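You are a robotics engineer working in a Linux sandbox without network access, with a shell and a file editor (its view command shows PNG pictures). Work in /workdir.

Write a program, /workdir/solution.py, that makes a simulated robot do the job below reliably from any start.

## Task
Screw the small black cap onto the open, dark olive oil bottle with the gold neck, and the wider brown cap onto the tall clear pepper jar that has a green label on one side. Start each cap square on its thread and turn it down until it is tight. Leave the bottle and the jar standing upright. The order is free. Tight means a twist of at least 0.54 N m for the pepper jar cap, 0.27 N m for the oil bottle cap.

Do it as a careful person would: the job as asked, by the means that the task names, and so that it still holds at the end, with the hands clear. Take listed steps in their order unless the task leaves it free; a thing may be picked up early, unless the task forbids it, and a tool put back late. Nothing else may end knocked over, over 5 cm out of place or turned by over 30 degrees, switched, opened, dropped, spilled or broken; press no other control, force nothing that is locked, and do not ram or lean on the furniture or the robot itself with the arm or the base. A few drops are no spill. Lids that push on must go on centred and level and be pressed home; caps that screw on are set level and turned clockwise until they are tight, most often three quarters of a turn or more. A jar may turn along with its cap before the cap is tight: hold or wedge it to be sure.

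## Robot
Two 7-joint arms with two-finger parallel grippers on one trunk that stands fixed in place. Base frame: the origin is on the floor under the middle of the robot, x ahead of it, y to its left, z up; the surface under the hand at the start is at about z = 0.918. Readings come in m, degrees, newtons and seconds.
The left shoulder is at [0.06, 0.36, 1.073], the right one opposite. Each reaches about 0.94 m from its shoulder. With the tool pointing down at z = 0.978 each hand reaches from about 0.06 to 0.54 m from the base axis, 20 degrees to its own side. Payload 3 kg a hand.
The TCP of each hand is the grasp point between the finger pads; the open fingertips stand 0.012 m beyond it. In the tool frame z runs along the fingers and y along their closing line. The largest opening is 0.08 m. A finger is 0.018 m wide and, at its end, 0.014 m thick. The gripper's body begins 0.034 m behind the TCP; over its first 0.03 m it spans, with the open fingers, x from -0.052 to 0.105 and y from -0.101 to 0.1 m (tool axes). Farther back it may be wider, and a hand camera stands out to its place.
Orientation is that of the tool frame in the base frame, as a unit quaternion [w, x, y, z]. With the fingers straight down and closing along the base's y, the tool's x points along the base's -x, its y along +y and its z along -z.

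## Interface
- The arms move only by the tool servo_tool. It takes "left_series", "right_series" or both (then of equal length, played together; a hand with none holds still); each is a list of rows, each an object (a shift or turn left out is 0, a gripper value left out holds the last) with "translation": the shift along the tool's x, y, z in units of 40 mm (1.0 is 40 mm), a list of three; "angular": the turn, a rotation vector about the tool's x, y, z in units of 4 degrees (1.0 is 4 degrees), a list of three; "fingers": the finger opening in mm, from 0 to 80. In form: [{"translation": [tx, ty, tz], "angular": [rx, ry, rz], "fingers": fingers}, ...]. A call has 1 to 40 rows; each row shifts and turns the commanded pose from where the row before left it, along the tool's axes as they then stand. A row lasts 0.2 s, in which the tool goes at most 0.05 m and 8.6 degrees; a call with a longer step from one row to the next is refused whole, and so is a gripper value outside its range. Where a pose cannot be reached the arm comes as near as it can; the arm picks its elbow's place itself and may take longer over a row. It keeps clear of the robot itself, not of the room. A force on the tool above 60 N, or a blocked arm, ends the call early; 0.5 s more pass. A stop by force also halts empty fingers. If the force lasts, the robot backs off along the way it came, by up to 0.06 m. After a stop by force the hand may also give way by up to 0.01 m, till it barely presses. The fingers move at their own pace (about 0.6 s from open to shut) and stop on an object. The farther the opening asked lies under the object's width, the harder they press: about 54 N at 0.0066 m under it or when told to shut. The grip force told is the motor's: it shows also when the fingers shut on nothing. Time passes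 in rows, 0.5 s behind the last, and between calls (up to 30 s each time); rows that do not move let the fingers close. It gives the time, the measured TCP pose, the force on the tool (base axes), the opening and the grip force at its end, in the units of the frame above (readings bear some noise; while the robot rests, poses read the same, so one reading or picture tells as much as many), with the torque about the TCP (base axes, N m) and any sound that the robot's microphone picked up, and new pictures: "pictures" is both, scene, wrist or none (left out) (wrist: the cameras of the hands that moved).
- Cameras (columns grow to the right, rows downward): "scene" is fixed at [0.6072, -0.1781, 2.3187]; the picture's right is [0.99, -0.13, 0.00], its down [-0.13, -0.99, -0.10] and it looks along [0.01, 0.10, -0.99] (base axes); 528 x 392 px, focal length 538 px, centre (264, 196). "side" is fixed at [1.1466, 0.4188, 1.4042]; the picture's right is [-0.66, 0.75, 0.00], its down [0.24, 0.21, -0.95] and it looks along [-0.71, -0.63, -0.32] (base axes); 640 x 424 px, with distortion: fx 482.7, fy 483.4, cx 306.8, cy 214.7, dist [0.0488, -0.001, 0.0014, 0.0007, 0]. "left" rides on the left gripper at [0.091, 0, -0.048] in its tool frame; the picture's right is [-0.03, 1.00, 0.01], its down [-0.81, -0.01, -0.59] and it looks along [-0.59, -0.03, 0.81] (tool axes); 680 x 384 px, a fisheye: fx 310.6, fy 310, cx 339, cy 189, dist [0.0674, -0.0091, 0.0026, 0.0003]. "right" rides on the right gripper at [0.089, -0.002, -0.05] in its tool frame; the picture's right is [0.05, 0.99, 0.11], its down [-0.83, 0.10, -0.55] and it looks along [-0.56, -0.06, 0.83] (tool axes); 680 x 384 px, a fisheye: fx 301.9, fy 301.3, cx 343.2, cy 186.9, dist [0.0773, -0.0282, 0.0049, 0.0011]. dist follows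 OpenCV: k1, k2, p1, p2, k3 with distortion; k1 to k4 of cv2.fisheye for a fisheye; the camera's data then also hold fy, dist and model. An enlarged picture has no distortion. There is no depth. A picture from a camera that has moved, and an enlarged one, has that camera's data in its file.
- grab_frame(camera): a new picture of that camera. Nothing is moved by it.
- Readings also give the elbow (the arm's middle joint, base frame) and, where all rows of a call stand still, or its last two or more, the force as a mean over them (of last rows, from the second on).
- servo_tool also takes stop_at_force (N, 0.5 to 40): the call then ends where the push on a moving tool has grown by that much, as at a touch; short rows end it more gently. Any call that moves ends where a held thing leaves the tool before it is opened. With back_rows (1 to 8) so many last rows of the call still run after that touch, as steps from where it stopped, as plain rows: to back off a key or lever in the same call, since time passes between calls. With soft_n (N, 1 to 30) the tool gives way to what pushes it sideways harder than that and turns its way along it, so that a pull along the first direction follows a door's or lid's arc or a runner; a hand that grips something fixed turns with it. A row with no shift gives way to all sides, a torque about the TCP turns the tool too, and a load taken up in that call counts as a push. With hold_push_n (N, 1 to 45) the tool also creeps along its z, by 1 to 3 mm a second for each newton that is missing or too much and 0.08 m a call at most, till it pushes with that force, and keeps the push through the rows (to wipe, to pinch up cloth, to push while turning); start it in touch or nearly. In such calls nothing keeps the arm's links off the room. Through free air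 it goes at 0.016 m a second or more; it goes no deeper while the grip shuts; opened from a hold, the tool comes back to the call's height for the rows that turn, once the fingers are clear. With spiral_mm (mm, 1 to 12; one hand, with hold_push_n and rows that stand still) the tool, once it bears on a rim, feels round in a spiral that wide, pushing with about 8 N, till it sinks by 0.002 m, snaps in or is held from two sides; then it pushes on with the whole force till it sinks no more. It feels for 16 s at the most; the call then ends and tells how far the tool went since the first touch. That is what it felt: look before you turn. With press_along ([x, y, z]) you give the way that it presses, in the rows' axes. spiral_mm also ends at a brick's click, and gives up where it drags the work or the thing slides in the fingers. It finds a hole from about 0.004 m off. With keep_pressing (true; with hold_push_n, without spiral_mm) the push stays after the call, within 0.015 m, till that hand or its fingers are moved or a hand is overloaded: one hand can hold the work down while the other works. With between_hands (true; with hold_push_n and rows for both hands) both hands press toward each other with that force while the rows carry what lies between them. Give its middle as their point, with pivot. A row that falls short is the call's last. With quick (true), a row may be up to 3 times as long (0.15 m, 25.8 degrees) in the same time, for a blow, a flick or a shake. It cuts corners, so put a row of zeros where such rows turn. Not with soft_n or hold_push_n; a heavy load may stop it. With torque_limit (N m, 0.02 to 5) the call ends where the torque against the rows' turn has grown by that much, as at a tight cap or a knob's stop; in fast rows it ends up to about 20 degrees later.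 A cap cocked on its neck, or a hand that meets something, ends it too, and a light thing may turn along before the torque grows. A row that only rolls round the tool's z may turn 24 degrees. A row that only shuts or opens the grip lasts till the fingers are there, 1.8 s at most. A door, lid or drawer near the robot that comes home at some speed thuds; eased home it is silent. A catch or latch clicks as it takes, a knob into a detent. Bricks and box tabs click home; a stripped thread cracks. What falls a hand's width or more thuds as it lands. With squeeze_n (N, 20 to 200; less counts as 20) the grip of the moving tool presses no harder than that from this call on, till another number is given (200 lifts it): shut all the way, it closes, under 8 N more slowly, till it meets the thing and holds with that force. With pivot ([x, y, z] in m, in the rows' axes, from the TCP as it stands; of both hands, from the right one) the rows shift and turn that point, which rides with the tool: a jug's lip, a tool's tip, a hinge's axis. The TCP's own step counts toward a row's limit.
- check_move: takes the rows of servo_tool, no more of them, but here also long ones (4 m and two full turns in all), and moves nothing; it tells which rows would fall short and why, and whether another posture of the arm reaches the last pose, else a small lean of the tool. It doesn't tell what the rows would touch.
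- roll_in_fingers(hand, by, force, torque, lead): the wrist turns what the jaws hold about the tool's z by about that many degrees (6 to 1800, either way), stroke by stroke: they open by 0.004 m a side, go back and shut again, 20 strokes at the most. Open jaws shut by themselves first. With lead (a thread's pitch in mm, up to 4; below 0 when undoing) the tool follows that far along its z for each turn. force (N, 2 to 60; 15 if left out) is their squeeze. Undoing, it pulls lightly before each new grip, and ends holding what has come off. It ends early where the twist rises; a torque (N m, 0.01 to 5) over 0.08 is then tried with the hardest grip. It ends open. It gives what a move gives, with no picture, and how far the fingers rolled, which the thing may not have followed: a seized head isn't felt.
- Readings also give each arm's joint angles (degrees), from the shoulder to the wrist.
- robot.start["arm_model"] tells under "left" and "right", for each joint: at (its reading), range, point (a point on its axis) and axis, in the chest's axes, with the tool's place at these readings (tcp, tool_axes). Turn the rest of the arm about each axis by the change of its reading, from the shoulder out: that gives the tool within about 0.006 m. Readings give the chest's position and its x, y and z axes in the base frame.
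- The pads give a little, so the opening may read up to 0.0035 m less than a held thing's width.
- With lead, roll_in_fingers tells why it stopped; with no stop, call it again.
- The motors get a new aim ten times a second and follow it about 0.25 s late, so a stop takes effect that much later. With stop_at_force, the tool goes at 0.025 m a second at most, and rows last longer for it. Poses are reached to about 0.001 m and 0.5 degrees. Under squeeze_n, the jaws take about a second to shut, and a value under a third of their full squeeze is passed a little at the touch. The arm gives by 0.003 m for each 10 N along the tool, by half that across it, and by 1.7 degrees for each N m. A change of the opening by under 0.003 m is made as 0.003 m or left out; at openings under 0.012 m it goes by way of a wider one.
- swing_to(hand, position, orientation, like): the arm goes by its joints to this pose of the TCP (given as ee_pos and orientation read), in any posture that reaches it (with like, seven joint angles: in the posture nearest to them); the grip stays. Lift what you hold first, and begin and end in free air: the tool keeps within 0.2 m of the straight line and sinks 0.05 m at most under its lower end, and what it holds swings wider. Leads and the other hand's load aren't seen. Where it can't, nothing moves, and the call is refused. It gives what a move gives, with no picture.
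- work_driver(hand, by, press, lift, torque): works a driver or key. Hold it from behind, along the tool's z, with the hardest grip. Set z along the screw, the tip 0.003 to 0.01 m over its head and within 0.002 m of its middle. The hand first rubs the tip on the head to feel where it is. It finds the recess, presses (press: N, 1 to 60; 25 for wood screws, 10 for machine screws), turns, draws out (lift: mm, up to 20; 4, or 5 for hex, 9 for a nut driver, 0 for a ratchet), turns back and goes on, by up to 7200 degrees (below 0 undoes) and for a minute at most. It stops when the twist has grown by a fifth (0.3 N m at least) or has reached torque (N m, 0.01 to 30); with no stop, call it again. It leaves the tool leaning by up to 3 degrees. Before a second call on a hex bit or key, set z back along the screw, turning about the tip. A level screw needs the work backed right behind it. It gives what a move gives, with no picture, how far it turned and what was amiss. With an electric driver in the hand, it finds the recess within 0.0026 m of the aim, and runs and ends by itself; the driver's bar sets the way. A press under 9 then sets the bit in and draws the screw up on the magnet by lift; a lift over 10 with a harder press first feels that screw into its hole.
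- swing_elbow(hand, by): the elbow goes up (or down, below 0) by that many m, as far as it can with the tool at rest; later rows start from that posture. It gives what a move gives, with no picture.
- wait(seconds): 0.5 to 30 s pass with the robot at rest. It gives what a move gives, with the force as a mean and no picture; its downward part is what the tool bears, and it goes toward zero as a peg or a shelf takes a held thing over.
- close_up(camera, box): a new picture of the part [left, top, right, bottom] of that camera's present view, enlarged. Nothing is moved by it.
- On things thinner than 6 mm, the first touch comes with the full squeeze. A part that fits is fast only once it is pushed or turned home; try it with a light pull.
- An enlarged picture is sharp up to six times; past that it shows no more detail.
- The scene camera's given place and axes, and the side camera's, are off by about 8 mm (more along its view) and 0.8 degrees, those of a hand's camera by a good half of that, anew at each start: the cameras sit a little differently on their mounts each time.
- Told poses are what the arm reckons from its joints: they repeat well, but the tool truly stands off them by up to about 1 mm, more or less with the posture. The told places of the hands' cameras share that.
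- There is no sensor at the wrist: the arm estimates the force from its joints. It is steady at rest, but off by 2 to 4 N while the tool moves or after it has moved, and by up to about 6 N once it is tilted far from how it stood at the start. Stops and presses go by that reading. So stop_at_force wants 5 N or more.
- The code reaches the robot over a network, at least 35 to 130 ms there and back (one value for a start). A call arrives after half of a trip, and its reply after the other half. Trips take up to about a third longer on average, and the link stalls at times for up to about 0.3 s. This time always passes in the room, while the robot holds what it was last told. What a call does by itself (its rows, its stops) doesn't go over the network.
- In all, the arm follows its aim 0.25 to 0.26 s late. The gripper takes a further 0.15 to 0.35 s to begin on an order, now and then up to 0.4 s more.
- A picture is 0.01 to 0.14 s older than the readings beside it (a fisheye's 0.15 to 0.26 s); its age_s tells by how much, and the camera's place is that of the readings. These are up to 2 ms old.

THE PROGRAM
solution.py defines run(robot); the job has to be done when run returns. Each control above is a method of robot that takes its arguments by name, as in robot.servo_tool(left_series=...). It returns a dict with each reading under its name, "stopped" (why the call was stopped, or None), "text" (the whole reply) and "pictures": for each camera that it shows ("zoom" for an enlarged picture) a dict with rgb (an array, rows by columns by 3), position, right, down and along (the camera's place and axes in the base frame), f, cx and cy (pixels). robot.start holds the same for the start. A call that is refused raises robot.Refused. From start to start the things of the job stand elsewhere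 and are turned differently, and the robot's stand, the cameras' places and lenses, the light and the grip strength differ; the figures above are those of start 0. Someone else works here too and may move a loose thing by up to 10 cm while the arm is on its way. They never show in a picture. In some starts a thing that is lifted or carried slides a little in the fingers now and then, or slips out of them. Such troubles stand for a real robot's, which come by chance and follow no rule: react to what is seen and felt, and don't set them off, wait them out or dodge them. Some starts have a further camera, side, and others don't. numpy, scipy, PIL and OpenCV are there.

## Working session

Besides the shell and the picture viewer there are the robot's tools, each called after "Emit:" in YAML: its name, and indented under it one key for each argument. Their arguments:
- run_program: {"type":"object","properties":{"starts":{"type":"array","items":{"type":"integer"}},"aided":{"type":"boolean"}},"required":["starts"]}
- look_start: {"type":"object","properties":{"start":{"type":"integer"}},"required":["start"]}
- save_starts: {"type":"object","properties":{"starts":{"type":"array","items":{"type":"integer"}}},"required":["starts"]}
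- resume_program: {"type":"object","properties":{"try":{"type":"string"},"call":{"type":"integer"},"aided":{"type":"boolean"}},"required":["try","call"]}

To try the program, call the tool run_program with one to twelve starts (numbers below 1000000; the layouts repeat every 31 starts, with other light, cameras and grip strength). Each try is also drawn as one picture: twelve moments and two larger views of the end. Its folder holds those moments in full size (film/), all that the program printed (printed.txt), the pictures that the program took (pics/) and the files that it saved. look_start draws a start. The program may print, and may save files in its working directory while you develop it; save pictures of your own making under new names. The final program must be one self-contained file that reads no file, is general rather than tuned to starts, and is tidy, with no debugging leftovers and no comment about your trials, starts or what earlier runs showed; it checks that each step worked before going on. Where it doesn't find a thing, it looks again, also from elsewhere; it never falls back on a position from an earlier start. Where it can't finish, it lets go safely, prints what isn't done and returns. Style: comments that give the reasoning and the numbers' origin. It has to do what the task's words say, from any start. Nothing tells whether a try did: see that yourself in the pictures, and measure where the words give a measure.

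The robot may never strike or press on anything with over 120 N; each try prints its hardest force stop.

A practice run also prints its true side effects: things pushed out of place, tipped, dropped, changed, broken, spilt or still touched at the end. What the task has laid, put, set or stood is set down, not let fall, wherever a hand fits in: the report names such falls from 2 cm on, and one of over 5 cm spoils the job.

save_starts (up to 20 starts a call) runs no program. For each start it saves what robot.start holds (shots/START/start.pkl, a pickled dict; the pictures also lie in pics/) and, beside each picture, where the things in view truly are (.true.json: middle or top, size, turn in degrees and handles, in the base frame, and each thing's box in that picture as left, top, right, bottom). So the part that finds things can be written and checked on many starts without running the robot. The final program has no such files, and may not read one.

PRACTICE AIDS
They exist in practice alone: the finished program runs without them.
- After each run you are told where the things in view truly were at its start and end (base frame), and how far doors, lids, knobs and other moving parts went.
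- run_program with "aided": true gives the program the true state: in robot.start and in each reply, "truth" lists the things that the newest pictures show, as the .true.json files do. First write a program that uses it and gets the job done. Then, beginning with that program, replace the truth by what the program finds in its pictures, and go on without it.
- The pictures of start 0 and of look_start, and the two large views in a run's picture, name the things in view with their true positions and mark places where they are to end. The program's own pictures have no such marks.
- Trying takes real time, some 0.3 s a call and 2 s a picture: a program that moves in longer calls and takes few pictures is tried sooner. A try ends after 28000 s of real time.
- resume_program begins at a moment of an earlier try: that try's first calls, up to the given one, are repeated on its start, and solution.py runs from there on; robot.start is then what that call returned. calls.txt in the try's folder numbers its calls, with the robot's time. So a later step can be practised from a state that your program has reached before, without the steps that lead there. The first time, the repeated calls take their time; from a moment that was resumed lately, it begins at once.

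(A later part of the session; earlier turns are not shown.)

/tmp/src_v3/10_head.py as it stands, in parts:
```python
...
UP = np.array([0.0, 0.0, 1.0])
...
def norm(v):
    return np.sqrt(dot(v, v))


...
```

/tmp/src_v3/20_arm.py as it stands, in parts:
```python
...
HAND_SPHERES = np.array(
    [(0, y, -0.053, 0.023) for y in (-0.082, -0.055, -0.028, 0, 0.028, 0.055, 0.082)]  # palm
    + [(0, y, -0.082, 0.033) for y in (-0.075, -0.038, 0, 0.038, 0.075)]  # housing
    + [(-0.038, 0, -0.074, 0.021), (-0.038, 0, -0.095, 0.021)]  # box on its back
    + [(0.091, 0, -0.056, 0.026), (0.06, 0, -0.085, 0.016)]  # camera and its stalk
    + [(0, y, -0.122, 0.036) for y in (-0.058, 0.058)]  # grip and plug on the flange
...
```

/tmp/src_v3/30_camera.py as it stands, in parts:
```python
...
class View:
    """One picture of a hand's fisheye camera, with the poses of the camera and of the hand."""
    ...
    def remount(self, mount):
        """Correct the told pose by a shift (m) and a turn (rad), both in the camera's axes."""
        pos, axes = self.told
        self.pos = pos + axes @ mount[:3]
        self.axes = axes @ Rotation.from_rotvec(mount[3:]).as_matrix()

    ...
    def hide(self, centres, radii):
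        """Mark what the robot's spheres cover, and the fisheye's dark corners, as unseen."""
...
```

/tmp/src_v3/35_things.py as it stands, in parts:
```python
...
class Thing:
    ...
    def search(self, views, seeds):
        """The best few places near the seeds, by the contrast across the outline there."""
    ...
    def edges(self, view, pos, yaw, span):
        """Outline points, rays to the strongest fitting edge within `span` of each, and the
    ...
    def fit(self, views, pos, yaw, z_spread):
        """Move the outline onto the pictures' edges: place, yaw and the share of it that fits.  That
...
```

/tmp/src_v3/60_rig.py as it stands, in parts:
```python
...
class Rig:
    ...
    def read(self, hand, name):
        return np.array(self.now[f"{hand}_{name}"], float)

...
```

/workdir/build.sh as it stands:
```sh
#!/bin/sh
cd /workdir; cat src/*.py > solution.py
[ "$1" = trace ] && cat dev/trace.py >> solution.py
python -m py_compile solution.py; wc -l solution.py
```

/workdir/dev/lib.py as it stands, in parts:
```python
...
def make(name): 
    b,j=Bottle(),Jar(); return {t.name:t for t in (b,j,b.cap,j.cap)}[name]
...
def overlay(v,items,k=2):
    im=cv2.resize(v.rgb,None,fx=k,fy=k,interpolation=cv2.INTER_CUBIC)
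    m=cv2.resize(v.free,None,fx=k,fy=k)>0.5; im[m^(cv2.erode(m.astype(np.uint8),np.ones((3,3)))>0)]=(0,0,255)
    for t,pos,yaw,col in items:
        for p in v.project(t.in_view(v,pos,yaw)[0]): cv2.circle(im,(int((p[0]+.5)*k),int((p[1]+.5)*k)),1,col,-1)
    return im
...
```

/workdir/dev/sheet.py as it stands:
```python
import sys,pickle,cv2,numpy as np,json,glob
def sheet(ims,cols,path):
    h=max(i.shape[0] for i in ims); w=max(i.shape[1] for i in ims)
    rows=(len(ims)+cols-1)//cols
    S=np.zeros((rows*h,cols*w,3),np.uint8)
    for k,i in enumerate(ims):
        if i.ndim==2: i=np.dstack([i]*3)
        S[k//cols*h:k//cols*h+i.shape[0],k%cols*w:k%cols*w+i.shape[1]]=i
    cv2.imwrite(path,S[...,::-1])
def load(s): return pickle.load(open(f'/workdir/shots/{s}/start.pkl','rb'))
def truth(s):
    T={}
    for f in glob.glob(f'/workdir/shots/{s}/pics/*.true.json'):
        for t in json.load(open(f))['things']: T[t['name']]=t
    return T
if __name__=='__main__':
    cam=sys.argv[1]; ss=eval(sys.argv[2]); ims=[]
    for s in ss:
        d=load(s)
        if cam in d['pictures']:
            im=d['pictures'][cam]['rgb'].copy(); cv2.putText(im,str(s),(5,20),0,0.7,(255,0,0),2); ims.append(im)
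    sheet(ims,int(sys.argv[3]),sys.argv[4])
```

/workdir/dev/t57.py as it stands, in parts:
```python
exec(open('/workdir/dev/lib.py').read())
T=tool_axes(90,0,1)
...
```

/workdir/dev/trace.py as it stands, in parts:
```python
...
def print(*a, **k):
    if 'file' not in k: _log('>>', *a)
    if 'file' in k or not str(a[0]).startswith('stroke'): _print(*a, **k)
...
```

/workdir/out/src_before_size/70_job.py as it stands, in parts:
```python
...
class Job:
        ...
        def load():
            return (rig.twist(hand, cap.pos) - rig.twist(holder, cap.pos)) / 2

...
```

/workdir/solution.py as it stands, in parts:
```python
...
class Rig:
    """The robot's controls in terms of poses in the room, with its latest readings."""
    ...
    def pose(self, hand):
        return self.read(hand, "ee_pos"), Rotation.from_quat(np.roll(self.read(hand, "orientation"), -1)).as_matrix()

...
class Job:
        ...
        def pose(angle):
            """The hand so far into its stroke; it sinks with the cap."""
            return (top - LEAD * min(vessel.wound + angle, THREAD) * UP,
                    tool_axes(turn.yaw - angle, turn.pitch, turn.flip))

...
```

Emit:
run_program:
  starts: [130014,244817,356930,409113,678052,745526,890349,977604]

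```text
start 130014: the program ran to its end; ended at 556 s after 310 calls; force stops 0; side effects: none; picture: runs/075_start130014/film.png
truly, at the start (base frame, m): olive oil bottle middle [0.527, -0.195, 1.04], turned 125.0 degrees; pepper jar middle [0.792, -0.124, 1.017], turned 151.0 degrees; vinegar bottle cap middle [0.646, -0.301, 1.179], turned -153.0 degrees; paper bag middle [0.657, -0.294, 1.051]; vinegar bottle middle [0.646, -0.3, 1.053], turned -153.0 degrees; paper towel roll middle [0.649, -0.605, 1.076], turned -56.0 degrees; oil bottle cap middle [0.668, 0.094, 0.928], turned -32.0 degrees; salt jar clasp middle [0.722, 0.36, 1.004], turned to 0.0 degrees (shut 0.0, open 100.0)
truly, at the end (base frame, m): olive oil bottle middle [0.528, -0.19, 1.04], turned 115.0 degrees; pepper jar middle [0.794, -0.125, 1.017], turned 150.0 degrees; oil bottle cap middle [0.528, -0.19, 1.155], turned -99.0 degrees; vinegar bottle cap middle [0.646, -0.301, 1.179], turned -153.0 degrees
truly, parts that move: salt jar clasp turns from 0 (shut) to 100 (open) degrees: 0 at the start, 0 to 0 on the way, 0 at the end; salt jar lid turns from 0 (shut) to 125 (open) degrees: -0 at the start, -0 to -0 on the way, -0 at the end
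The black cap is tight on the oil bottle: 0.65 N m after 289 degrees.
Looking again, since the pepper jar is not where it should be.
The brown cap is tight on the pepper jar: 1.05 N m after 273 degrees.

start 244817: the program ran to its end; ended at 585 s after 359 calls; force stops 0; side effects: none; picture: runs/075_start244817/film.png
truly, at the start (base frame, m): olive oil bottle middle [0.916, 0.109, 1.031], turned -40.0 degrees; pepper jar middle [0.827, 0.23, 1.008], turned -146.0 degrees; salt jar clasp middle [0.663, 0.525, 0.996], turned to 0.0 degrees (shut 0.0, open 100.0); salt jar lid middle [0.666, 0.568, 0.99], turned to -0.0 degrees (shut 0.0, open 125.0)
truly, at the end (base frame, m): olive oil bottle middle [0.913, 0.123, 1.031], turned -43.0 degrees; pepper jar middle [0.829, 0.232, 1.008], turned -145.0 degrees
truly, parts that move: salt jar clasp turns from 0 (shut) to 100 (open) degrees: 0 at the start, 0 to 0 on the way, 0 at the end; salt jar lid turns from 0 (shut) to 125 (open) degrees: -0 at the start, -0 to -0 on the way, -0 at the end
The brown cap is tight on the pepper jar: 0.98 N m after 273 degrees.
The black cap is tight on the oil bottle: 0.53 N m after 278 degrees.

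start 356930: the program ran to its end; ended at 445 s after 263 calls; force stops 0; side effects: none; picture: runs/075_start356930/film.png
truly, at the start (base frame, m): olive oil bottle middle [0.518, 0.172, 1.04], turned -164.0 degrees; pepper jar middle [0.464, -0.087, 1.017], turned -103.0 degrees; vinegar bottle cap middle [0.51, -0.233, 1.179], turned -162.0 degrees; paper bag middle [0.521, -0.227, 1.051]; vinegar bottle middle [0.51, -0.232, 1.052], turned -162.0 degrees; salt jar clasp middle [0.647, 0.386, 1.004], turned to 0.0 degrees (shut 0.0, open 100.0); salt jar lid middle [0.689, 0.384, 0.998], turned to -0.0 degrees (shut 0.0, open 125.0); paper towel roll middle [0.397, -0.472, 1.08], turned -131.0 degrees; pepper jar cap middle [0.617, 0.029, 0.93], turned -52.0 degrees
truly, at the end (base frame, m): olive oil bottle middle [0.518, 0.169, 1.04], turned -165.0 degrees; pepper jar middle [0.46, -0.074, 1.017], turned -101.0 degrees; vinegar bottle cap middle [0.51, -0.233, 1.179], turned -162.0 degrees; paper towel roll middle [0.397, -0.472, 1.08], turned -131.0 degrees; oil bottle cap middle [0.518, 0.169, 1.155], turned -92.0 degrees
truly, parts that move: salt jar clasp turns from 0 (shut) to 100 (open) degrees: 0 at the start, 0 to 0 on the way, 0 at the end; salt jar lid turns from 0 (shut) to 125 (open) degrees: -0 at the start, -0 to -0 on the way, -0 at the end; food cupboard right door turns from 0 (shut) to 105 (open) degrees: 0 at the start, 0 to 0 on the way, 0 at the end; mixer speed dial turns from 0 (shut) to 120 (open) degrees: 0 at the start, 0 to 0 on the way, 0 at the end
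The black cap is tight on the oil bottle: 0.49 N m after 274 degrees.
The brown cap is tight on the pepper jar: 0.93 N m after 273 degrees.

start 409113: the program ran to its end; ended at 353 s after 222 calls; force stops 0; side effects: none; picture: runs/075_start409113/film.png
truly, at the start (base frame, m): olive oil bottle middle [0.471, -0.044, 1.039], turned -28.0 degrees; pepper jar middle [0.593, -0.141, 1.016], turned -112.0 degrees; vinegar bottle cap middle [0.522, -0.276, 1.179], turned -157.0 degrees; paper bag middle [0.533, -0.27, 1.05]; vinegar bottle middle [0.522, -0.276, 1.052], turned -157.0 degrees; salt jar clasp middle [0.692, 0.376, 1.004], turned to 0.0 degrees (shut 0.0, open 100.0); salt jar lid middle [0.719, 0.343, 0.998], turned to -0.0 degrees (shut 0.0, open 125.0); oil bottle cap middle [0.59, 0.087, 0.927], turned -67.0 degrees; paper towel roll middle [0.496, -0.489, 1.092], turned -158.0 degrees; salt jar middle [0.719, 0.342, 0.955], turned -141.0 degrees; pepper jar cap middle [0.633, 0.011, 0.93], turned -132.0 degrees
truly, at the end (base frame, m): olive oil bottle middle [0.471, -0.045, 1.039], turned -29.0 degrees; pepper jar middle [0.591, -0.14, 1.016], turned -113.0 degrees; vinegar bottle cap middle [0.522, -0.276, 1.179], turned -157.0 degrees; paper towel roll middle [0.496, -0.489, 1.092], turned -158.0 degrees; paper bag middle [0.533, -0.27, 1.05]
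truly, parts that move: salt jar clasp turns from 0 (shut) to 100 (open) degrees: 0 at the start, 0 to 0 on the way, 0 at the end; salt jar lid turns from 0 (shut) to 125 (open) degrees: -0 at the start, -0 to -0 on the way, -0 at the end
The black cap is tight on the oil bottle: 0.52 N m after 274 degrees.
The brown cap is tight on the pepper jar: 0.95 N m after 274 degrees.

start 678052: the program ran to its end; ended at 732 s after 366 calls; force stops 0; side effects: none; picture: runs/075_start678052/film.png
truly, at the start (base frame, m): olive oil bottle middle [0.502, 0.016, 1.044], turned 140.0 degrees; pepper jar middle [0.545, -0.121, 1.021], turned 33.0 degrees; vinegar bottle cap middle [0.491, -0.256, 1.183], turned -165.0 degrees; paper bag middle [0.503, -0.251, 1.055]; vinegar bottle middle [0.491, -0.256, 1.057], turned -165.0 degrees; salt jar clasp middle [0.677, 0.41, 1.008], turned to 0.0 degrees (shut 0.0, open 100.0); salt jar lid middle [0.718, 0.424, 1.003], turned to -0.0 degrees (shut 0.0, open 125.0); paper towel roll middle [0.373, -0.474, 1.091], turned -81.0 degrees; salt jar middle [0.718, 0.425, 0.959], turned -70.0 degrees; oil bottle cap middle [0.647, 0.153, 0.932], turned -67.0 degrees; squash end middle [0.795, -0.204, 0.973], turned -175.0 degrees
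truly, at the end (base frame, m): olive oil bottle middle [0.498, 0.015, 1.044], turned 136.0 degrees; pepper jar middle [0.545, -0.124, 1.021], turned 32.0 degrees; vinegar bottle cap middle [0.491, -0.256, 1.183], turned -165.0 degrees; paper towel roll middle [0.373, -0.474, 1.091], turned -81.0 degrees; paper bag middle [0.503, -0.251, 1.055]; vinegar bottle middle [0.491, -0.256, 1.057], turned -165.0 degrees
truly, parts that move: salt jar clasp turns from 0 (shut) to 100 (open) degrees: 0 at the start, 0 to 0 on the way, 0 at the end; salt jar lid turns from 0 (shut) to 125 (open) degrees: -0 at the start, -0 to -0 on the way, -0 at the end; food cupboard right door turns from 0 (shut) to 105 (open) degrees: 0 at the start, 0 to 0 on the way, 0 at the end; mixer speed dial turns from 0 (shut) to 120 (open) degrees: 0 at the start, 0 to 0 on the way, 0 at the end
The black cap is tight on the oil bottle: 0.64 N m after 272 degrees.
Looking again, since the hands find no way to deal with the pepper jar.
The brown cap is tight on the pepper jar: 0.94 N m after 274 degrees.
Looking again, since no clear way for the right arm.

start 745526: the program ran to its end; ended at 547 s after 306 calls; force stops 0; side effects: none; picture: runs/075_start745526/film.png
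truly, at the start (base frame, m): olive oil bottle middle [0.944, 0.227, 1.034], turned 149.0 degrees; pepper jar middle [0.644, 0.594, 1.011], turned -82.0 degrees; ice cream scoop middle [0.416, 0.123, 0.967], turned 40.0 degrees; squash half middle [0.369, 0.245, 0.989], turned 58.0 degrees; squash half middle [0.502, 0.285, 0.986], turned 64.0 degrees; glass lid middle [0.458, -0.301, 1.02], turned -174.0 degrees; squash end middle [0.499, 0.391, 0.963], turned 54.0 degrees
truly, at the end (base frame, m): olive oil bottle middle [0.947, 0.227, 1.034], turned 147.0 degrees; pepper jar middle [0.649, 0.599, 1.011], turned -84.0 degrees; glass lid middle [0.458, -0.301, 1.02], turned -174.0 degrees
truly, parts that move: salt jar lid turns from 0 (shut) to 125 (open) degrees: -0 at the start, -0 to -0 on the way, -0 at the end; salt jar clasp turns from 0 (shut) to 100 (open) degrees: 0 at the start, 0 to 0 on the way, 0 at the end; mixer speed dial turns from 0 (shut) to 120 (open) degrees: 0 at the start, 0 to 0 on the way, 0 at the end
The black cap is tight on the oil bottle: 0.61 N m after 276 degrees.
The brown cap is tight on the pepper jar: 1.06 N m after 270 degrees.

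start 890349: the program ran to its end; ended at 888 s after 384 calls; force stops 0; side effects: none; picture: runs/075_start890349/film.png
truly, at the start (base frame, m): olive oil bottle middle [0.46, 0.027, 1.04], turned -93.0 degrees; pepper jar middle [0.468, -0.174, 1.017], turned -135.0 degrees; vinegar bottle cap middle [0.483, -0.319, 1.179], turned -165.0 degrees; paper bag middle [0.495, -0.314, 1.051]; vinegar bottle middle [0.483, -0.318, 1.053], turned -165.0 degrees; paper towel roll middle [0.439, -0.6, 1.08], turned -125.0 degrees; oil bottle cap middle [0.605, 0.083, 0.928], turned -139.0 degrees; salt jar clasp middle [0.649, 0.353, 1.004], turned to 0.0 degrees (shut 0.0, open 100.0); salt jar lid middle [0.68, 0.323, 0.999], turned to -0.0 degrees (shut 0.0, open 125.0)
truly, at the end (base frame, m): olive oil bottle middle [0.46, 0.027, 1.04], turned -93.0 degrees; pepper jar middle [0.469, -0.174, 1.017], turned -137.0 degrees; vinegar bottle cap middle [0.483, -0.319, 1.179], turned -165.0 degrees; paper towel roll middle [0.439, -0.6, 1.08], turned -125.0 degrees; pepper jar cap middle [0.469, -0.174, 1.107], turned 169.0 degrees; paper bag middle [0.495, -0.314, 1.051]; vinegar bottle middle [0.483, -0.318, 1.053], turned -165.0 degrees
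truly, parts that move: salt jar clasp turns from 0 (shut) to 100 (open) degrees: 0 at the start, 0 to 0 on the way, 0 at the end; salt jar lid turns from 0 (shut) to 125 (open) degrees: -0 at the start, -0 to -0 on the way, -0 at the end; food cupboard right door turns from 0 (shut) to 105 (open) degrees: 0 at the start, 0 to 0 on the way, 0 at the end
Looking again, since the left arm was stopped: stopped (left hand): the held thing left the tool; the commanded pose is now the measured one.
Looking again, since the black cap is not where it should be.
The black cap is not to be seen standing on the counter.
Looking again, since the right arm was stopped: stopped in row 8 (right hand): the held thing left the tool; the commanded pose is now the measured one.
The black cap is not to be seen standing on the counter.
The brown cap is tight on the pepper jar: 0.98 N m after 274 degrees.
The black cap is not to be seen standing on the counter.
The black cap is not to be seen standing on the counter.
The black cap is not to be seen standing on the counter.
The black cap is not to be seen standing on the counter.
Not done: the black cap is not tight on the oil bottle

start 977604: the program ran to its end; ended at 486 s after 263 calls; force stops 0; side effects: none; picture: runs/075_start977604/film.png
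truly, at the start (base frame, m): olive oil bottle middle [0.583, 0.074, 1.031], turned 157.0 degrees; pepper jar middle [0.571, -0.105, 1.008], turned -128.0 degrees; vinegar bottle cap middle [0.557, -0.255, 1.17], turned -156.0 degrees; paper bag middle [0.568, -0.249, 1.042]; vinegar bottle middle [0.557, -0.255, 1.044], turned -156.0 degrees; salt jar clasp middle [0.582, 0.393, 0.995], turned to 0.0 degrees (shut 0.0, open 100.0); paper towel roll middle [0.473, -0.495, 1.081], turned -61.0 degrees; salt jar lid middle [0.621, 0.375, 0.99], turned to -0.0 degrees (shut 0.0, open 125.0)
truly, at the end (base frame, m): olive oil bottle middle [0.582, 0.072, 1.031], turned 156.0 degrees; pepper jar middle [0.571, -0.09, 1.008], turned -128.0 degrees; vinegar bottle cap middle [0.557, -0.255, 1.17], turned -156.0 degrees; paper towel roll middle [0.473, -0.495, 1.081], turned -61.0 degrees
truly, parts that move: salt jar clasp turns from 0 (shut) to 100 (open) degrees: 0 at the start, 0 to 0 on the way, 0 at the end; salt jar lid turns from 0 (shut) to 125 (open) degrees: -0 at the start, -0 to -0 on the way, -0 at the end
The black cap is tight on the oil bottle: 0.68 N m after 274 degrees.
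The brown cap is tight on the pepper jar: 0.86 N m after 269 degrees.
```

```bash
cd /workdir; ls runs/075_start890349/pics | grep png | tr '\n' ' ' | cut -c1-3000; ls runs/075_start890349/film
```

```text
000_left.png 000_right.png 000_scene.png 000_side.png 005_left.png 005_right.png 007_left.png 007_right.png 008_left.png 008_right.png 010_left.png 010_right.png 011_left.png 011_right.png 013_left.png 013_right.png 014_left.png 014_right.png 016_left.png 016_right.png 017_left.png 017_right.png 019_left.png 019_right.png 020_left.png 020_right.png 022_left.png 022_right.png 034_left.png 038_left.png 054_left.png 054_right.png 055_left.png 055_right.png 057_left.png 057_right.png 058_left.png 058_right.png 060_left.png 060_right.png 061_left.png 061_right.png 063_left.png 063_right.png 064_left.png 064_right.png 065_left.png 065_right.png 067_left.png 067_right.png 068_left.png 068_right.png 069_left.png 069_right.png 079_left.png 083_left.png 091_left.png 094_left.png 103_left.png 107_left.png 115_left.png 115_right.png 116_left.png 116_right.png 118_left.png 118_right.png 119_left.png 119_right.png 120_left.png 120_right.png 121_left.png 121_right.png 123_left.png 123_right.png 124_left.png 124_right.png 125_left.png 125_right.png 126_left.png 126_right.png 128_left.png 128_right.png 129_left.png 129_right.png 137_right.png 140_right.png 153_left.png 153_right.png 154_left.png 154_right.png 156_left.png 156_right.png 157_left.png 157_right.png 158_left.png 158_right.png 159_left.png 159_right.png 160_left.png 160_right.png 161_left.png 161_right.png 163_left.png 163_right.png 164_left.png 164_right.png 165_left.png 165_right.png 166_left.png 166_right.png 175_right.png 178_right.png 189_right.png 192_right.png 200_right.png 205_right.png 215_left.png 218_left.png 226_right.png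 229_right.png 235_right.png 241_right.png 248_right.png 254_right.png 260_right.png 266_right.png 273_right.png 279_right.png 285_right.png 291_right.png 299_right.png 305_right.png 311_right.png 317_right.png 328_right.png 334_right.png 347_left.png 347_right.png 348_left.png 348_right.png 349_left.png 349_right.png 350_left.png 350_right.png 351_left.png 351_right.png 352_left.png 352_right.png 353_left.png 353_right.png 354_left.png 354_right.png 355_left.png 355_right.png 357_left.png 357_right.png 358_left.png 358_right.png 359_left.png 359_right.png 369_left.png 369_right.png 370_left.png 370_right.png 371_left.png 371_right.png 372_left.png 372_right.png 373_left.png 373_right.png 374_left.png 374_right.png 375_left.png 375_right.png 376_left.png 376_right.png 377_left.png 377_right.png 379_left.png 379_right.png 380_left.png 380_right.png 381_left.png 381_right.png 391_left.png 391_right.png 392_left.png 392_right.png 393_left.png 393_right.png 394_left.png 394_right.png 395_left.png 395_right.png 396_left.png 396_right.png 397_left.png 397_right.png 398_left.png 398_right.png 399_left.png 399_right.png 400_left.png 400_right.png 402_left.png 402_right.png 403_left.png 403_right.png 413_left.png 413_right.png 414_left.png 414_right.png 415_left.png 415_right.png 416_left.png 416_right.png 417_left.png 417_right.png 418_left.png 418_right.png 419_left.png 419_right
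00_0s.png
01_27s.png
02_81s.png
03_115s.png
04_147s.png
05_204s.png
06_253s.png
07_343s.png
08_453s.png
09_590s.png
10_736s.png
11_888s.png
```

View /workdir/runs/075_start890349/film.png

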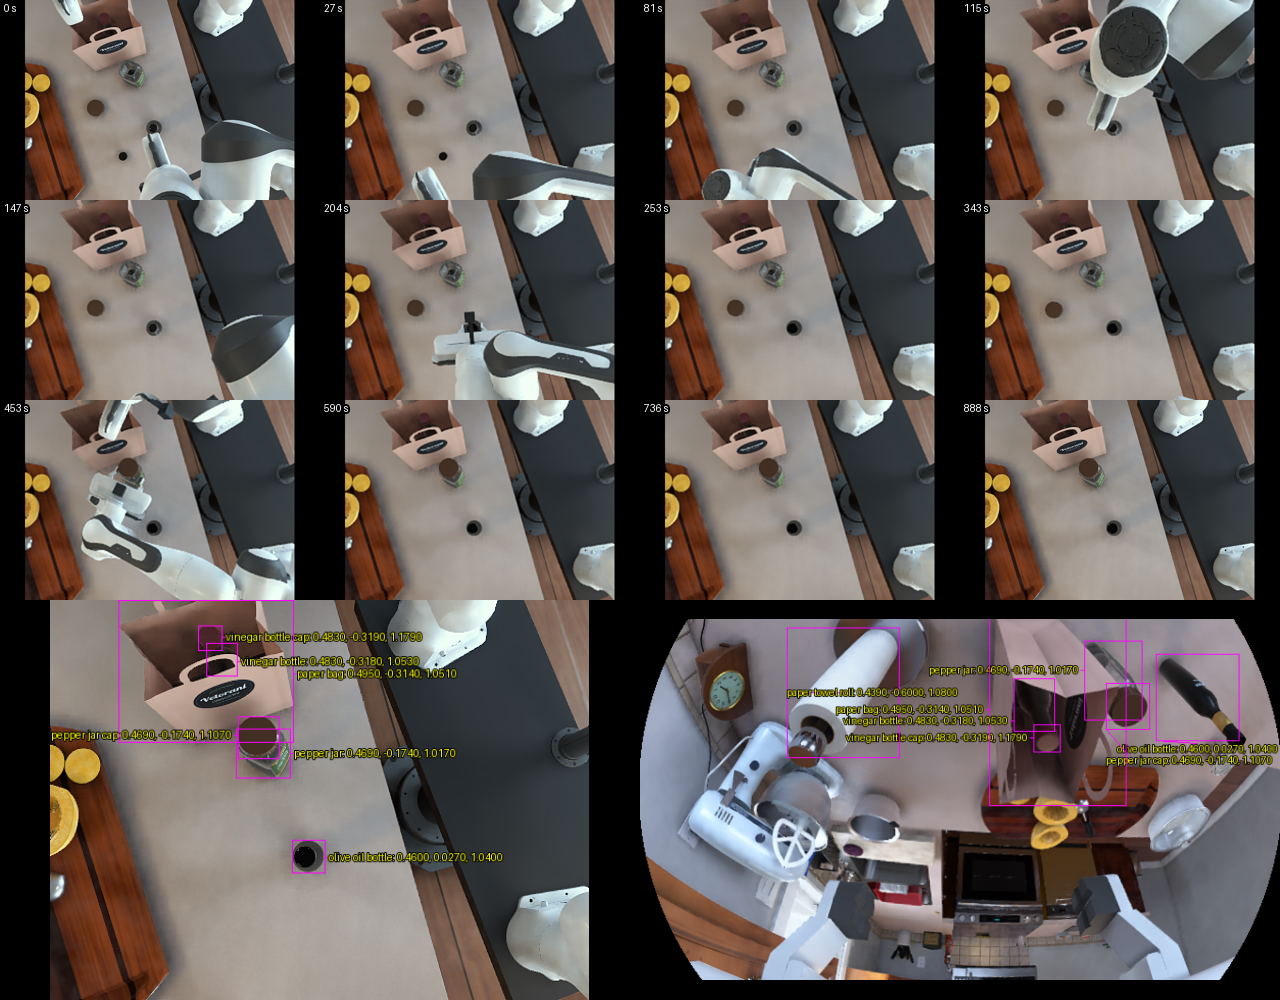

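```bash
cd /workdir && python - <<'EOF'
from PIL import Image, ImageDraw
r='runs/075_start890349/pics/'
N=['079_left','083_left','091_left','094_left','103_left','107_left']
im=Image.new('RGB',(1360,384*3))
for i,n in enumerate(N):
    a=Image.open(r+n+'.png').convert('RGB'); ImageDraw.Draw(a).text((60,4),n,fill=(255,255,0)); im.paste(a,(680*(i%2),384*(i//2)))
im.save('/tmp/a.png')
EOF
sed -n 28,100p runs/075_start890349/calls.txt | tr '\n' ';'
```

```text
28 88.5 s wait;29 88.5 s grab_frame;30 90.5 s servo_tool;31 91.7 s servo_tool;32 93.8 s servo_tool;33 96.2 s swing_to;34 97.7 s swing_to;35 99.2 s swing_to;36 101.3 s swing_to;37 102.8 s swing_to;38 103.9 s servo_tool;39 106.4 s servo_tool;40 107.3 s servo_tool;41 108.2 s servo_tool;42 111.5 s servo_tool;43 114.7 s servo_tool;44 117.8 s servo_tool;45 121.0 s servo_tool;46 124.2 s servo_tool;47 127.4 s servo_tool;48 130.6 s servo_tool;49 133.8 s servo_tool;50 137.0 s servo_tool;51 140.3 s servo_tool;52 143.5 s servo_tool;53 146.7 s servo_tool;54 171.9 s swing_to;55 173.2 s swing_to;56 174.5 s servo_tool;57 176.1 s swing_to;58 177.7 s swing_to;59 179.4 s swing_to;60 180.4 s wait;61 180.4 s grab_frame;62 181.8 s servo_tool;63 182.9 s wait;64 182.9 s grab_frame;65 184.9 s servo_tool;66 186.6 s servo_tool;67 188.7 s servo_tool;68 192.2 s swing_to;69 195.0 s swing_to;70 196.0 s wait;71 196.1 s grab_frame;72 197.4 s servo_tool;73 198.4 s wait;74 198.5 s grab_frame;75 199.5 s servo_tool;76 200.4 s servo_tool;77 201.4 s servo_tool;78 203.5 s servo_tool;79 204.7 s servo_tool;80 205.8 s servo_tool;81 206.9 s wait;82 206.9 s grab_frame;83 207.8 s servo_tool;84 209.9 s servo_tool;85 211.0 s wait;86 211.0 s grab_frame;87 213.0 s swing_to;88 215.0 s swing_to;89 216.1 s servo_tool;90 217.3 s servo_tool;91 218.2 s servo_tool;92 219.0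 s servo_tool;93 222.9 s servo_tool;94 226.8 s servo_tool;95 230.2 s servo_tool;96 233.3 s servo_tool;97 236.5 s servo_tool;98 239.7 s servo_tool;99 242.9 s servo_tool;100 246.2 s servo_tool;
```

View /tmp/a.png

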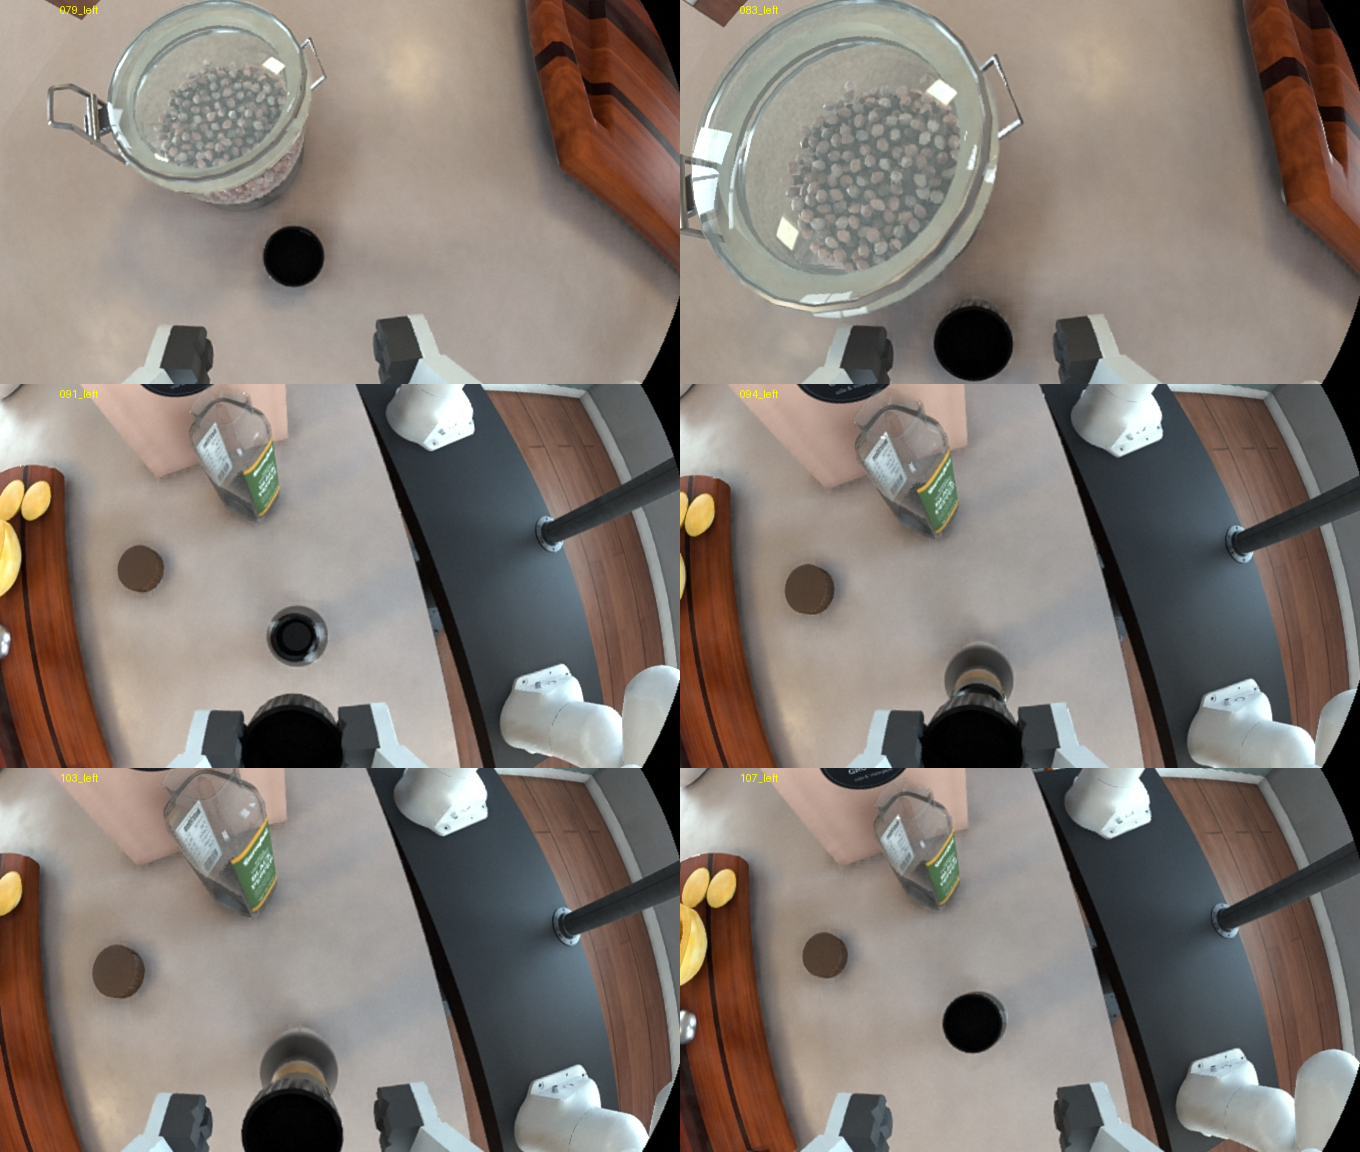

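```bash
cd /workdir && ./build.sh trace
```

```text
1915 solution.py
```

```bash
cd /workdir && cat >> solution.py <<'EOF'

_step = Job.step
def _step2(self):
    if _N[0] > 95: raise SystemError('enough')
    return _step(self)
Job.step = _step2
EOF
```

```text
(no output)
```

Emit:
run_program:
  starts: [890349]
  aided: true

```text
start 890349: the program ran to its end; ended at 202 s after 108 calls; force stops 0; side effects: none; picture: runs/076_start890349/film.png
truly, at the start (base frame, m): olive oil bottle middle [0.46, 0.027, 1.04], turned -93.0 degrees; pepper jar middle [0.468, -0.174, 1.017], turned -135.0 degrees; vinegar bottle cap middle [0.483, -0.319, 1.179], turned -165.0 degrees; paper bag middle [0.495, -0.314, 1.051]; vinegar bottle middle [0.483, -0.318, 1.053], turned -165.0 degrees; paper towel roll middle [0.439, -0.6, 1.08], turned -125.0 degrees; oil bottle cap middle [0.605, 0.083, 0.928], turned -139.0 degrees; salt jar clasp middle [0.649, 0.353, 1.004], turned to 0.0 degrees (shut 0.0, open 100.0); salt jar lid middle [0.68, 0.323, 0.999], turned to -0.0 degrees (shut 0.0, open 125.0)
truly, at the end (base frame, m): olive oil bottle middle [0.463, 0.027, 1.04], turned -93.0 degrees; pepper jar middle [0.468, -0.174, 1.017], turned -135.0 degrees; oil bottle cap middle [0.463, 0.027, 1.156], turned -35.0 degrees; pepper jar cap middle [0.642, -0.119, 0.931], turned -85.0 degrees; vinegar bottle cap middle [0.483, -0.319, 1.179], turned -165.0 degrees; paper bag middle [0.495, -0.314, 1.051]; vinegar bottle middle [0.483, -0.318, 1.053], turned -165.0 degrees; squash half middle [0.864, -0.187, 0.993], turned -127.0 degrees; squash end middle [0.786, -0.265, 0.969], turned -175.0 degrees
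truly, parts that move: salt jar clasp turns from 0 (shut) to 100 (open) degrees: 0 at the start, 0 to 0 on the way, 0 at the end; salt jar lid turns from 0 (shut) to 125 (open) degrees: -0 at the start, -0 to -0 on the way, -0 at the end
The black cap is tight on the oil bottle: 0.72 N m after 272 degrees.
Traceback (most recent call last):
  File "solution.py", line 1913, in run
    try: _run(robot)
         ~~~~^^^^^^^
  File "solution.py", line 1819, in run
    if not job.step():
           ~~~~~~~~^^
  File "solution.py", line 1919, in _step2
    if _N[0] > 95: raise SystemError('enough')
                   ^^^^^^^^^^^^^^^^^^^^^^^^^^^
SystemError: enough

calls 108 real 284
```

```bash
cd /workdir && grep mounts runs/076_start890349/log.txt; grep "fit\|locate" runs/076_start890349/log.txt | sed -n 1,40p | cut -c1-170 | tail -22; ./build.sh && cat >> solution.py <<'EOF'


def run(robot):
    np.set_printoptions(precision=4, suppress=True)
    rig = Rig(robot); h = 'left'
    T = [t for t in robot.grab_frame(camera=h)['truth'] if 'oil' in t['name']]
    print(rig.pose(h), rig.now['left_finger_gap'], rig.now['left_ft_force'], rig.now['stopped'], T)
EOF
python - <<'EOF'
import json
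for n in ['079_left','083_left','091_left','094_left','103_left','107_left']:
    d=json.load(open(f'/workdir/runs/075_start890349/pics/{n}.json')); print(n,d['position'],d['along'])
EOF
```

```text
  53 mounts {'left': array([-0.0002,  0.0007,  0.0018,  0.0049, -0.0058, -0.0007]), 'right': array([-0.0003, -0.0007,  0.0046,  0.0039, -0.004 , -0.0087])}
  72 fit black cap 24 [0.6059 0.083  0.9172] moved [-0. -0.  0.] yaw 0.0 share 0.82 
  72 fit pepper jar 24 [ 0.4671 -0.172   0.9172] moved [-1.   2.3  0. ] yaw 223.5 share 0.42 ERR [-0.9  2.  -1.8] yaw -1.5 tilt 0
  73 fit pepper jar 24 [ 0.4685 -0.1737  0.9172] moved [0.5 0.5 0. ] yaw 225.1 share 0.46 ERR [ 0.5  0.3 -1.8] yaw 0.1 tilt 0
  73 fit pepper jar 24 [ 0.4683 -0.174   0.9172] moved [0.3 0.2 0. ] yaw 224.9 share 0.50 ERR [ 0.3 -0.  -1.8] yaw -0.1 tilt 0
  73 fit pepper jar 24 [ 0.4685 -0.1742  0.9172] moved [0.5 0.1 0. ] yaw 225.4 share 0.61 ERR [ 0.5 -0.2 -1.8] yaw 0.4 tilt 0
  73 fit pepper jar 24 [ 0.4683 -0.1744  0.9172] moved [ 0.3 -0.1  0. ] yaw 225.4 share 0.74 ERR [ 0.3 -0.4 -1.8] yaw 0.4 tilt 0
  73 fit pepper jar 24 [ 0.4677 -0.1748  0.9172] moved [-0.3 -0.5 -0. ] yaw 224.8 share 0.67 ERR [-0.3 -0.8 -1.8] yaw -0.2 tilt 0
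  73 fit pepper jar 24 [ 0.4677 -0.1756  0.9172] moved [-0.3 -1.3 -0. ] yaw 224.3 share 0.45 ERR [-0.3 -1.6 -1.8] yaw -0.7 tilt 0
  74 fit pepper jar 24 [ 0.4684 -0.1768  0.9172] moved [ 0.4 -2.5 -0. ] yaw 224.7 share 0.43 ERR [ 0.4 -2.8 -1.8] yaw -0.3 tilt 0
  74 fit pepper jar 24 [ 0.4685 -0.1785  0.9172] moved [ 0.5 -4.2 -0. ] yaw 224.1 share 0.41 ERR [ 0.5 -4.5 -1.8] yaw -0.9 tilt 0
  74 fit pepper jar 24 [ 0.4683 -0.1744  0.9172] moved [ 0.3 -0.1  0. ] yaw 225.4 share 0.74 ERR [ 0.3 -0.4 -1.8] yaw 0.4 tilt 0
  74 fit brown cap 24 [ 0.6426 -0.1193  0.9172] moved [-0.  0. -0.] yaw 0.0 share 0.82 
 104 fit black cap 1 [0.6046 0.0832 0.9187] moved [-1.3  0.2  1.5] yaw 0.0 share 0.82 ERR [-0.4  0.2 -0.3] yaw 139.0 tilt 0
 108 fit black cap 1 [0.6048 0.0837 0.9191] moved [0.2 0.5 0.4] yaw 0.0 share 0.74 ERR [-0.2  0.7  0.1] yaw 139.0 tilt 0
 133 fit risen black cap [0.4614 0.0261 1.2313] moved [0.1 0.  0.1] share 0.68 ERR [0.4 1.1 0.3] yaw 124.0 tilt 0
 133 fit oil bottle 1 [0.4602 0.0269 0.9189] moved [-0.9  0.3 -0.2] yaw 0.0 share 0.76 ERR [ 0.2 -0.1 -0.1] yaw 93.0 tilt 0
 137 fit risen black cap [0.4603 0.0263 1.1888] moved [-0.  -0.5  0. ] share 0.67 ERR [0.3 0.3 0.8] yaw 124.0 tilt 0
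 137 fit oil bottle 1 [0.4602 0.0267 0.919 ] moved [ 0.  -0.3  0. ] yaw 0.0 share 0.76 ERR [ 0.2 -0.3 -0. ] yaw 93.0 tilt 0
 152 fit black cap 1 [0.4609 0.028  1.1487] moved [ 0.6  0.4 -0.8] yaw 0.0 share 0.64 ERR [-0.1  2.  -0.3] yaw 124.0 tilt 0
 152 fit black cap 1 [0.4609 0.028  1.1487] moved [-11.   -2.7  -0.8] yaw 0.0 share 0.64 ERR [-0.1  2.  -0.3] yaw 124.0 tilt 0
 152 fit black cap 1 [0.4525 0.0238 1.1477] moved [ 3.8 -0.7 -1.8] yaw 0.0 share 0.31 ERR [-8.5 -2.2 -1.3] yaw 124.0 tilt 0
 156 fit black cap 1 [0.461  0.027  1.1499] moved [0.8 0.4 0.4] yaw 0.0 share 0.82 ERR [-0.   1.   0.9] yaw 124.0 tilt 0
1837 solution.py
079_left [0.6465, 0.2654, 1.0978] [0.1809, 0.0279, -0.9831]
083_left [0.6755, 0.2813, 1.0617] [0.1809, 0.0279, -0.9831]
091_left [0.456, 0.0252, 1.3305] [-0.1103, -0.1447, -0.9833]
094_left [0.4476, -0.0059, 1.303] [-0.1104, -0.1447, -0.9833]
103_left [0.4485, -0.0067, 1.2769] [-0.114, -0.1471, -0.9826]
107_left [0.457, 0.0257, 1.3445] [-0.114, -0.147, -0.9826]
```

Emit:
resume_program:
  try: "075_start890349"
  call: 78
  aided: true

```text
start 890349: the program ran to its end; ended at 204 s after 1 calls; force stops 0; side effects: oil bottle/cap is still touched; picture: runs/077_start890349/film.png
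truly, at the start (base frame, m): olive oil bottle middle [0.46, 0.027, 1.04], turned -93.0 degrees; pepper jar middle [0.468, -0.174, 1.017], turned -135.0 degrees; vinegar bottle cap middle [0.483, -0.319, 1.179], turned -165.0 degrees; paper bag middle [0.495, -0.314, 1.051]; vinegar bottle middle [0.483, -0.318, 1.053], turned -165.0 degrees; paper towel roll middle [0.439, -0.6, 1.08], turned -125.0 degrees; oil bottle cap middle [0.605, 0.083, 0.928], turned -139.0 degrees; salt jar clasp middle [0.649, 0.353, 1.004], turned to 0.0 degrees (shut 0.0, open 100.0); salt jar lid middle [0.68, 0.323, 0.999], turned to -0.0 degrees (shut 0.0, open 125.0)
truly, at the end (base frame, m): olive oil bottle middle [0.46, 0.027, 1.04], turned -93.0 degrees; pepper jar middle [0.468, -0.174, 1.017], turned -135.0 degrees; oil bottle cap middle [0.462, 0.027, 1.172], turned -3.0 degrees; vinegar bottle cap middle [0.483, -0.319, 1.179], turned -165.0 degrees; pepper jar cap middle [0.642, -0.119, 0.931], turned -85.0 degrees; paper bag middle [0.495, -0.314, 1.051]; vinegar bottle middle [0.483, -0.318, 1.053], turned -165.0 degrees; paper towel roll middle [0.439, -0.6, 1.08], turned -125.0 degrees; salt jar lid middle [0.68, 0.323, 0.999], turned to -0.0 degrees (shut 0.0, open 125.0); salt jar clasp middle [0.649, 0.353, 1.004], turned to 0.0 degrees (shut 0.0, open 100.0); salt jar middle [0.68, 0.323, 0.955], turned -134.0 degrees
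truly, parts that move: salt jar clasp turns from 0 (shut) to 100 (open) degrees: 0 at the start, 0 to 0 on the way, 0 at the end; salt jar lid turns from 0 (shut) to 125 (open) degrees: -0 at the start, -0 to -0 on the way, -0 at the end
(array([0.4621, 0.0265, 1.181 ]), array([[-0.1959, -0.9657, -0.1702],
       [-0.7379,  0.2595, -0.623 ],
       [ 0.6459,  0.0035, -0.7634]])) 0.0295 [2.4, -3.3, 1.3] None [{'name': 'olive oil bottle', 'centre': [0.46, 0.027, 1.04], 'size': [0.052, 0.052, 0.243], 'yaw': -93.0, 'tilt': 0, 'foot_top_z': [0.919, 1.162]}, {'name': 'oil bottle cap', 'centre': [0.462, 0.027, 1.172], 'size': [0.031, 0.03, 0.019], 'yaw': -3.0, 'tilt': 180, 'foot_top_z': [1.162, 1.181]}]
```

```bash
cd /workdir && ./build.sh && export OMP_NUM_THREADS=1 OPENBLAS_NUM_THREADS=1; cat runs/075_start890349/pics/094_left.json; echo; cat > dev/t60.py <<'EOF'
exec(open('/workdir/dev/lib.py').read())
from PIL import Image
def load(run,n,mount):
    d=json.load(open(f'/workdir/runs/{run}/pics/{n}.json')); d['rgb']=np.array(Image.open(f'/workdir/runs/{run}/pics/{n}.png').convert('RGB'))
    v=View(d,n.split('_')[1],None); v.remount(mount); return v
M=np.array([-0.0002,  0.0007,  0.0018,  0.0049, -0.0058, -0.0007])
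tool=np.array([[-0.1959, -0.9657, -0.1702],[-0.7379,  0.2595, -0.623 ],[ 0.6459,  0.0035, -0.7634]])
v3=load('075_start890349','103_left',M); cap=make('black cap'); ims=[]
for n in ('091_left','094_left'):
    v=load('075_start890349',n,M); d=v.pos-v3.pos; tcp=np.array([0.4621, 0.0265, 1.181 ])+d; pos=np.array([.462,.027,1.1625])+d
    f=np.array([(0, s * (.0295 / 2 + y), z, r) for s in (-1, 1) for y, z, r in ((0.007, 0.002, 0.012), (0.016, -0.021, 0.015))]); L=np.vstack([f,HAND_SPHERES])
    v.hide(tcp+L[:,:3]@tool.T,L[:,3]); items=[]
    for rise in (0,-.004,-.008,-.012,-.016):
        p,_,sh=cap.fit([v],pos+rise*UP,0,.002 if rise else .0003); e=cap.edges(v,p,0,.0015)
        print(n,rise,((p-pos)*1000).round(1),'share %.2f score %.2f'%(sh,sh-60*norm((p-pos)[:2])),'found',len(e[0]),'seen',e[4])
        if rise in (0,-.016): items.append((cap,p,0,(0,255,0) if rise==0 else (255,0,0)))
    ims.append(overlay(v,items,4)[900:,700:1700])
Image.fromarray(np.hstack(ims)).save('/tmp/a.png')
EOF
python dev/t60.py; grep -H "risen \(black\|brown\)" runs/0[3-7]*/log.txt | python3 -c "
import sys,re
n=0
for l in sys.stdin:
    n+=1; m=re.search(r'moved \[([^\]]*)\]',l); v=list(map(float,m.group(1).split()))
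    if v[2]<-1.5: print(l.strip()[5:170])
print(n)
"
```

```text
1837 solution.py
{"position": [0.4476, -0.0059, 1.303], "right": [-0.9494, 0.3079, 0.0613], "down": [0.2939, 0.9403, -0.1713], "along": [-0.1104, -0.1447, -0.9833], "f": 317.5, "cx": 319.6, "cy": 192.7, "fy": 316.9, "dist": [0.0748, -0.034, 0.0051, 0.0003], "model": "fisheye", "age_s": 0.225}
091_left 0 [0.6 0.1 0. ] share 0.67 score 0.63 found 15 seen 15
091_left -0.004 [ 0.8  0.4 -2. ] share 0.67 score 0.62 found 15 seen 15
091_left -0.008 [ 1.3  0.9 -5.7] share 0.63 score 0.54 found 16 seen 16
091_left -0.012 [ 1.8  1.6 -9.9] share 0.59 score 0.44 found 16 seen 16
091_left -0.016 [  2.5   2.3 -14.3] share 0.51 score 0.31 found 16 seen 16
094_left 0 [-2.1 -2.3 -0. ] share 0.49 score 0.30 found 17 seen 18
094_left -0.004 [-1.9 -1.8 -3.8] share 0.49 score 0.33 found 17 seen 18
094_left -0.008 [-1.5 -1.3 -7.7] share 0.36 score 0.24 found 19 seen 21
094_left -0.012 [ -0.6  -0.6 -12.6] share 0.40 score 0.35 found 17 seen 21
094_left -0.016 [ -0.1  -0.1 -17. ] share 0.35 score 0.34 found 20 seen 23
031_start20/log.txt: 591 fit risen brown cap [0.4496 0.1902 1.178 ] moved [ 0.1  0.3 -5.5] share 0.71 ERR [-0.4  0.2  1. ] yaw 105.0 tilt 1
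032_start28/log.txt: 552 fit risen brown cap [ 0.6613 -0.089   1.1614] moved [-0.5  1.4 -2.7] share 0.67 ERR [0.3 2.  2.4] yaw 178.0 tilt 2
298
```

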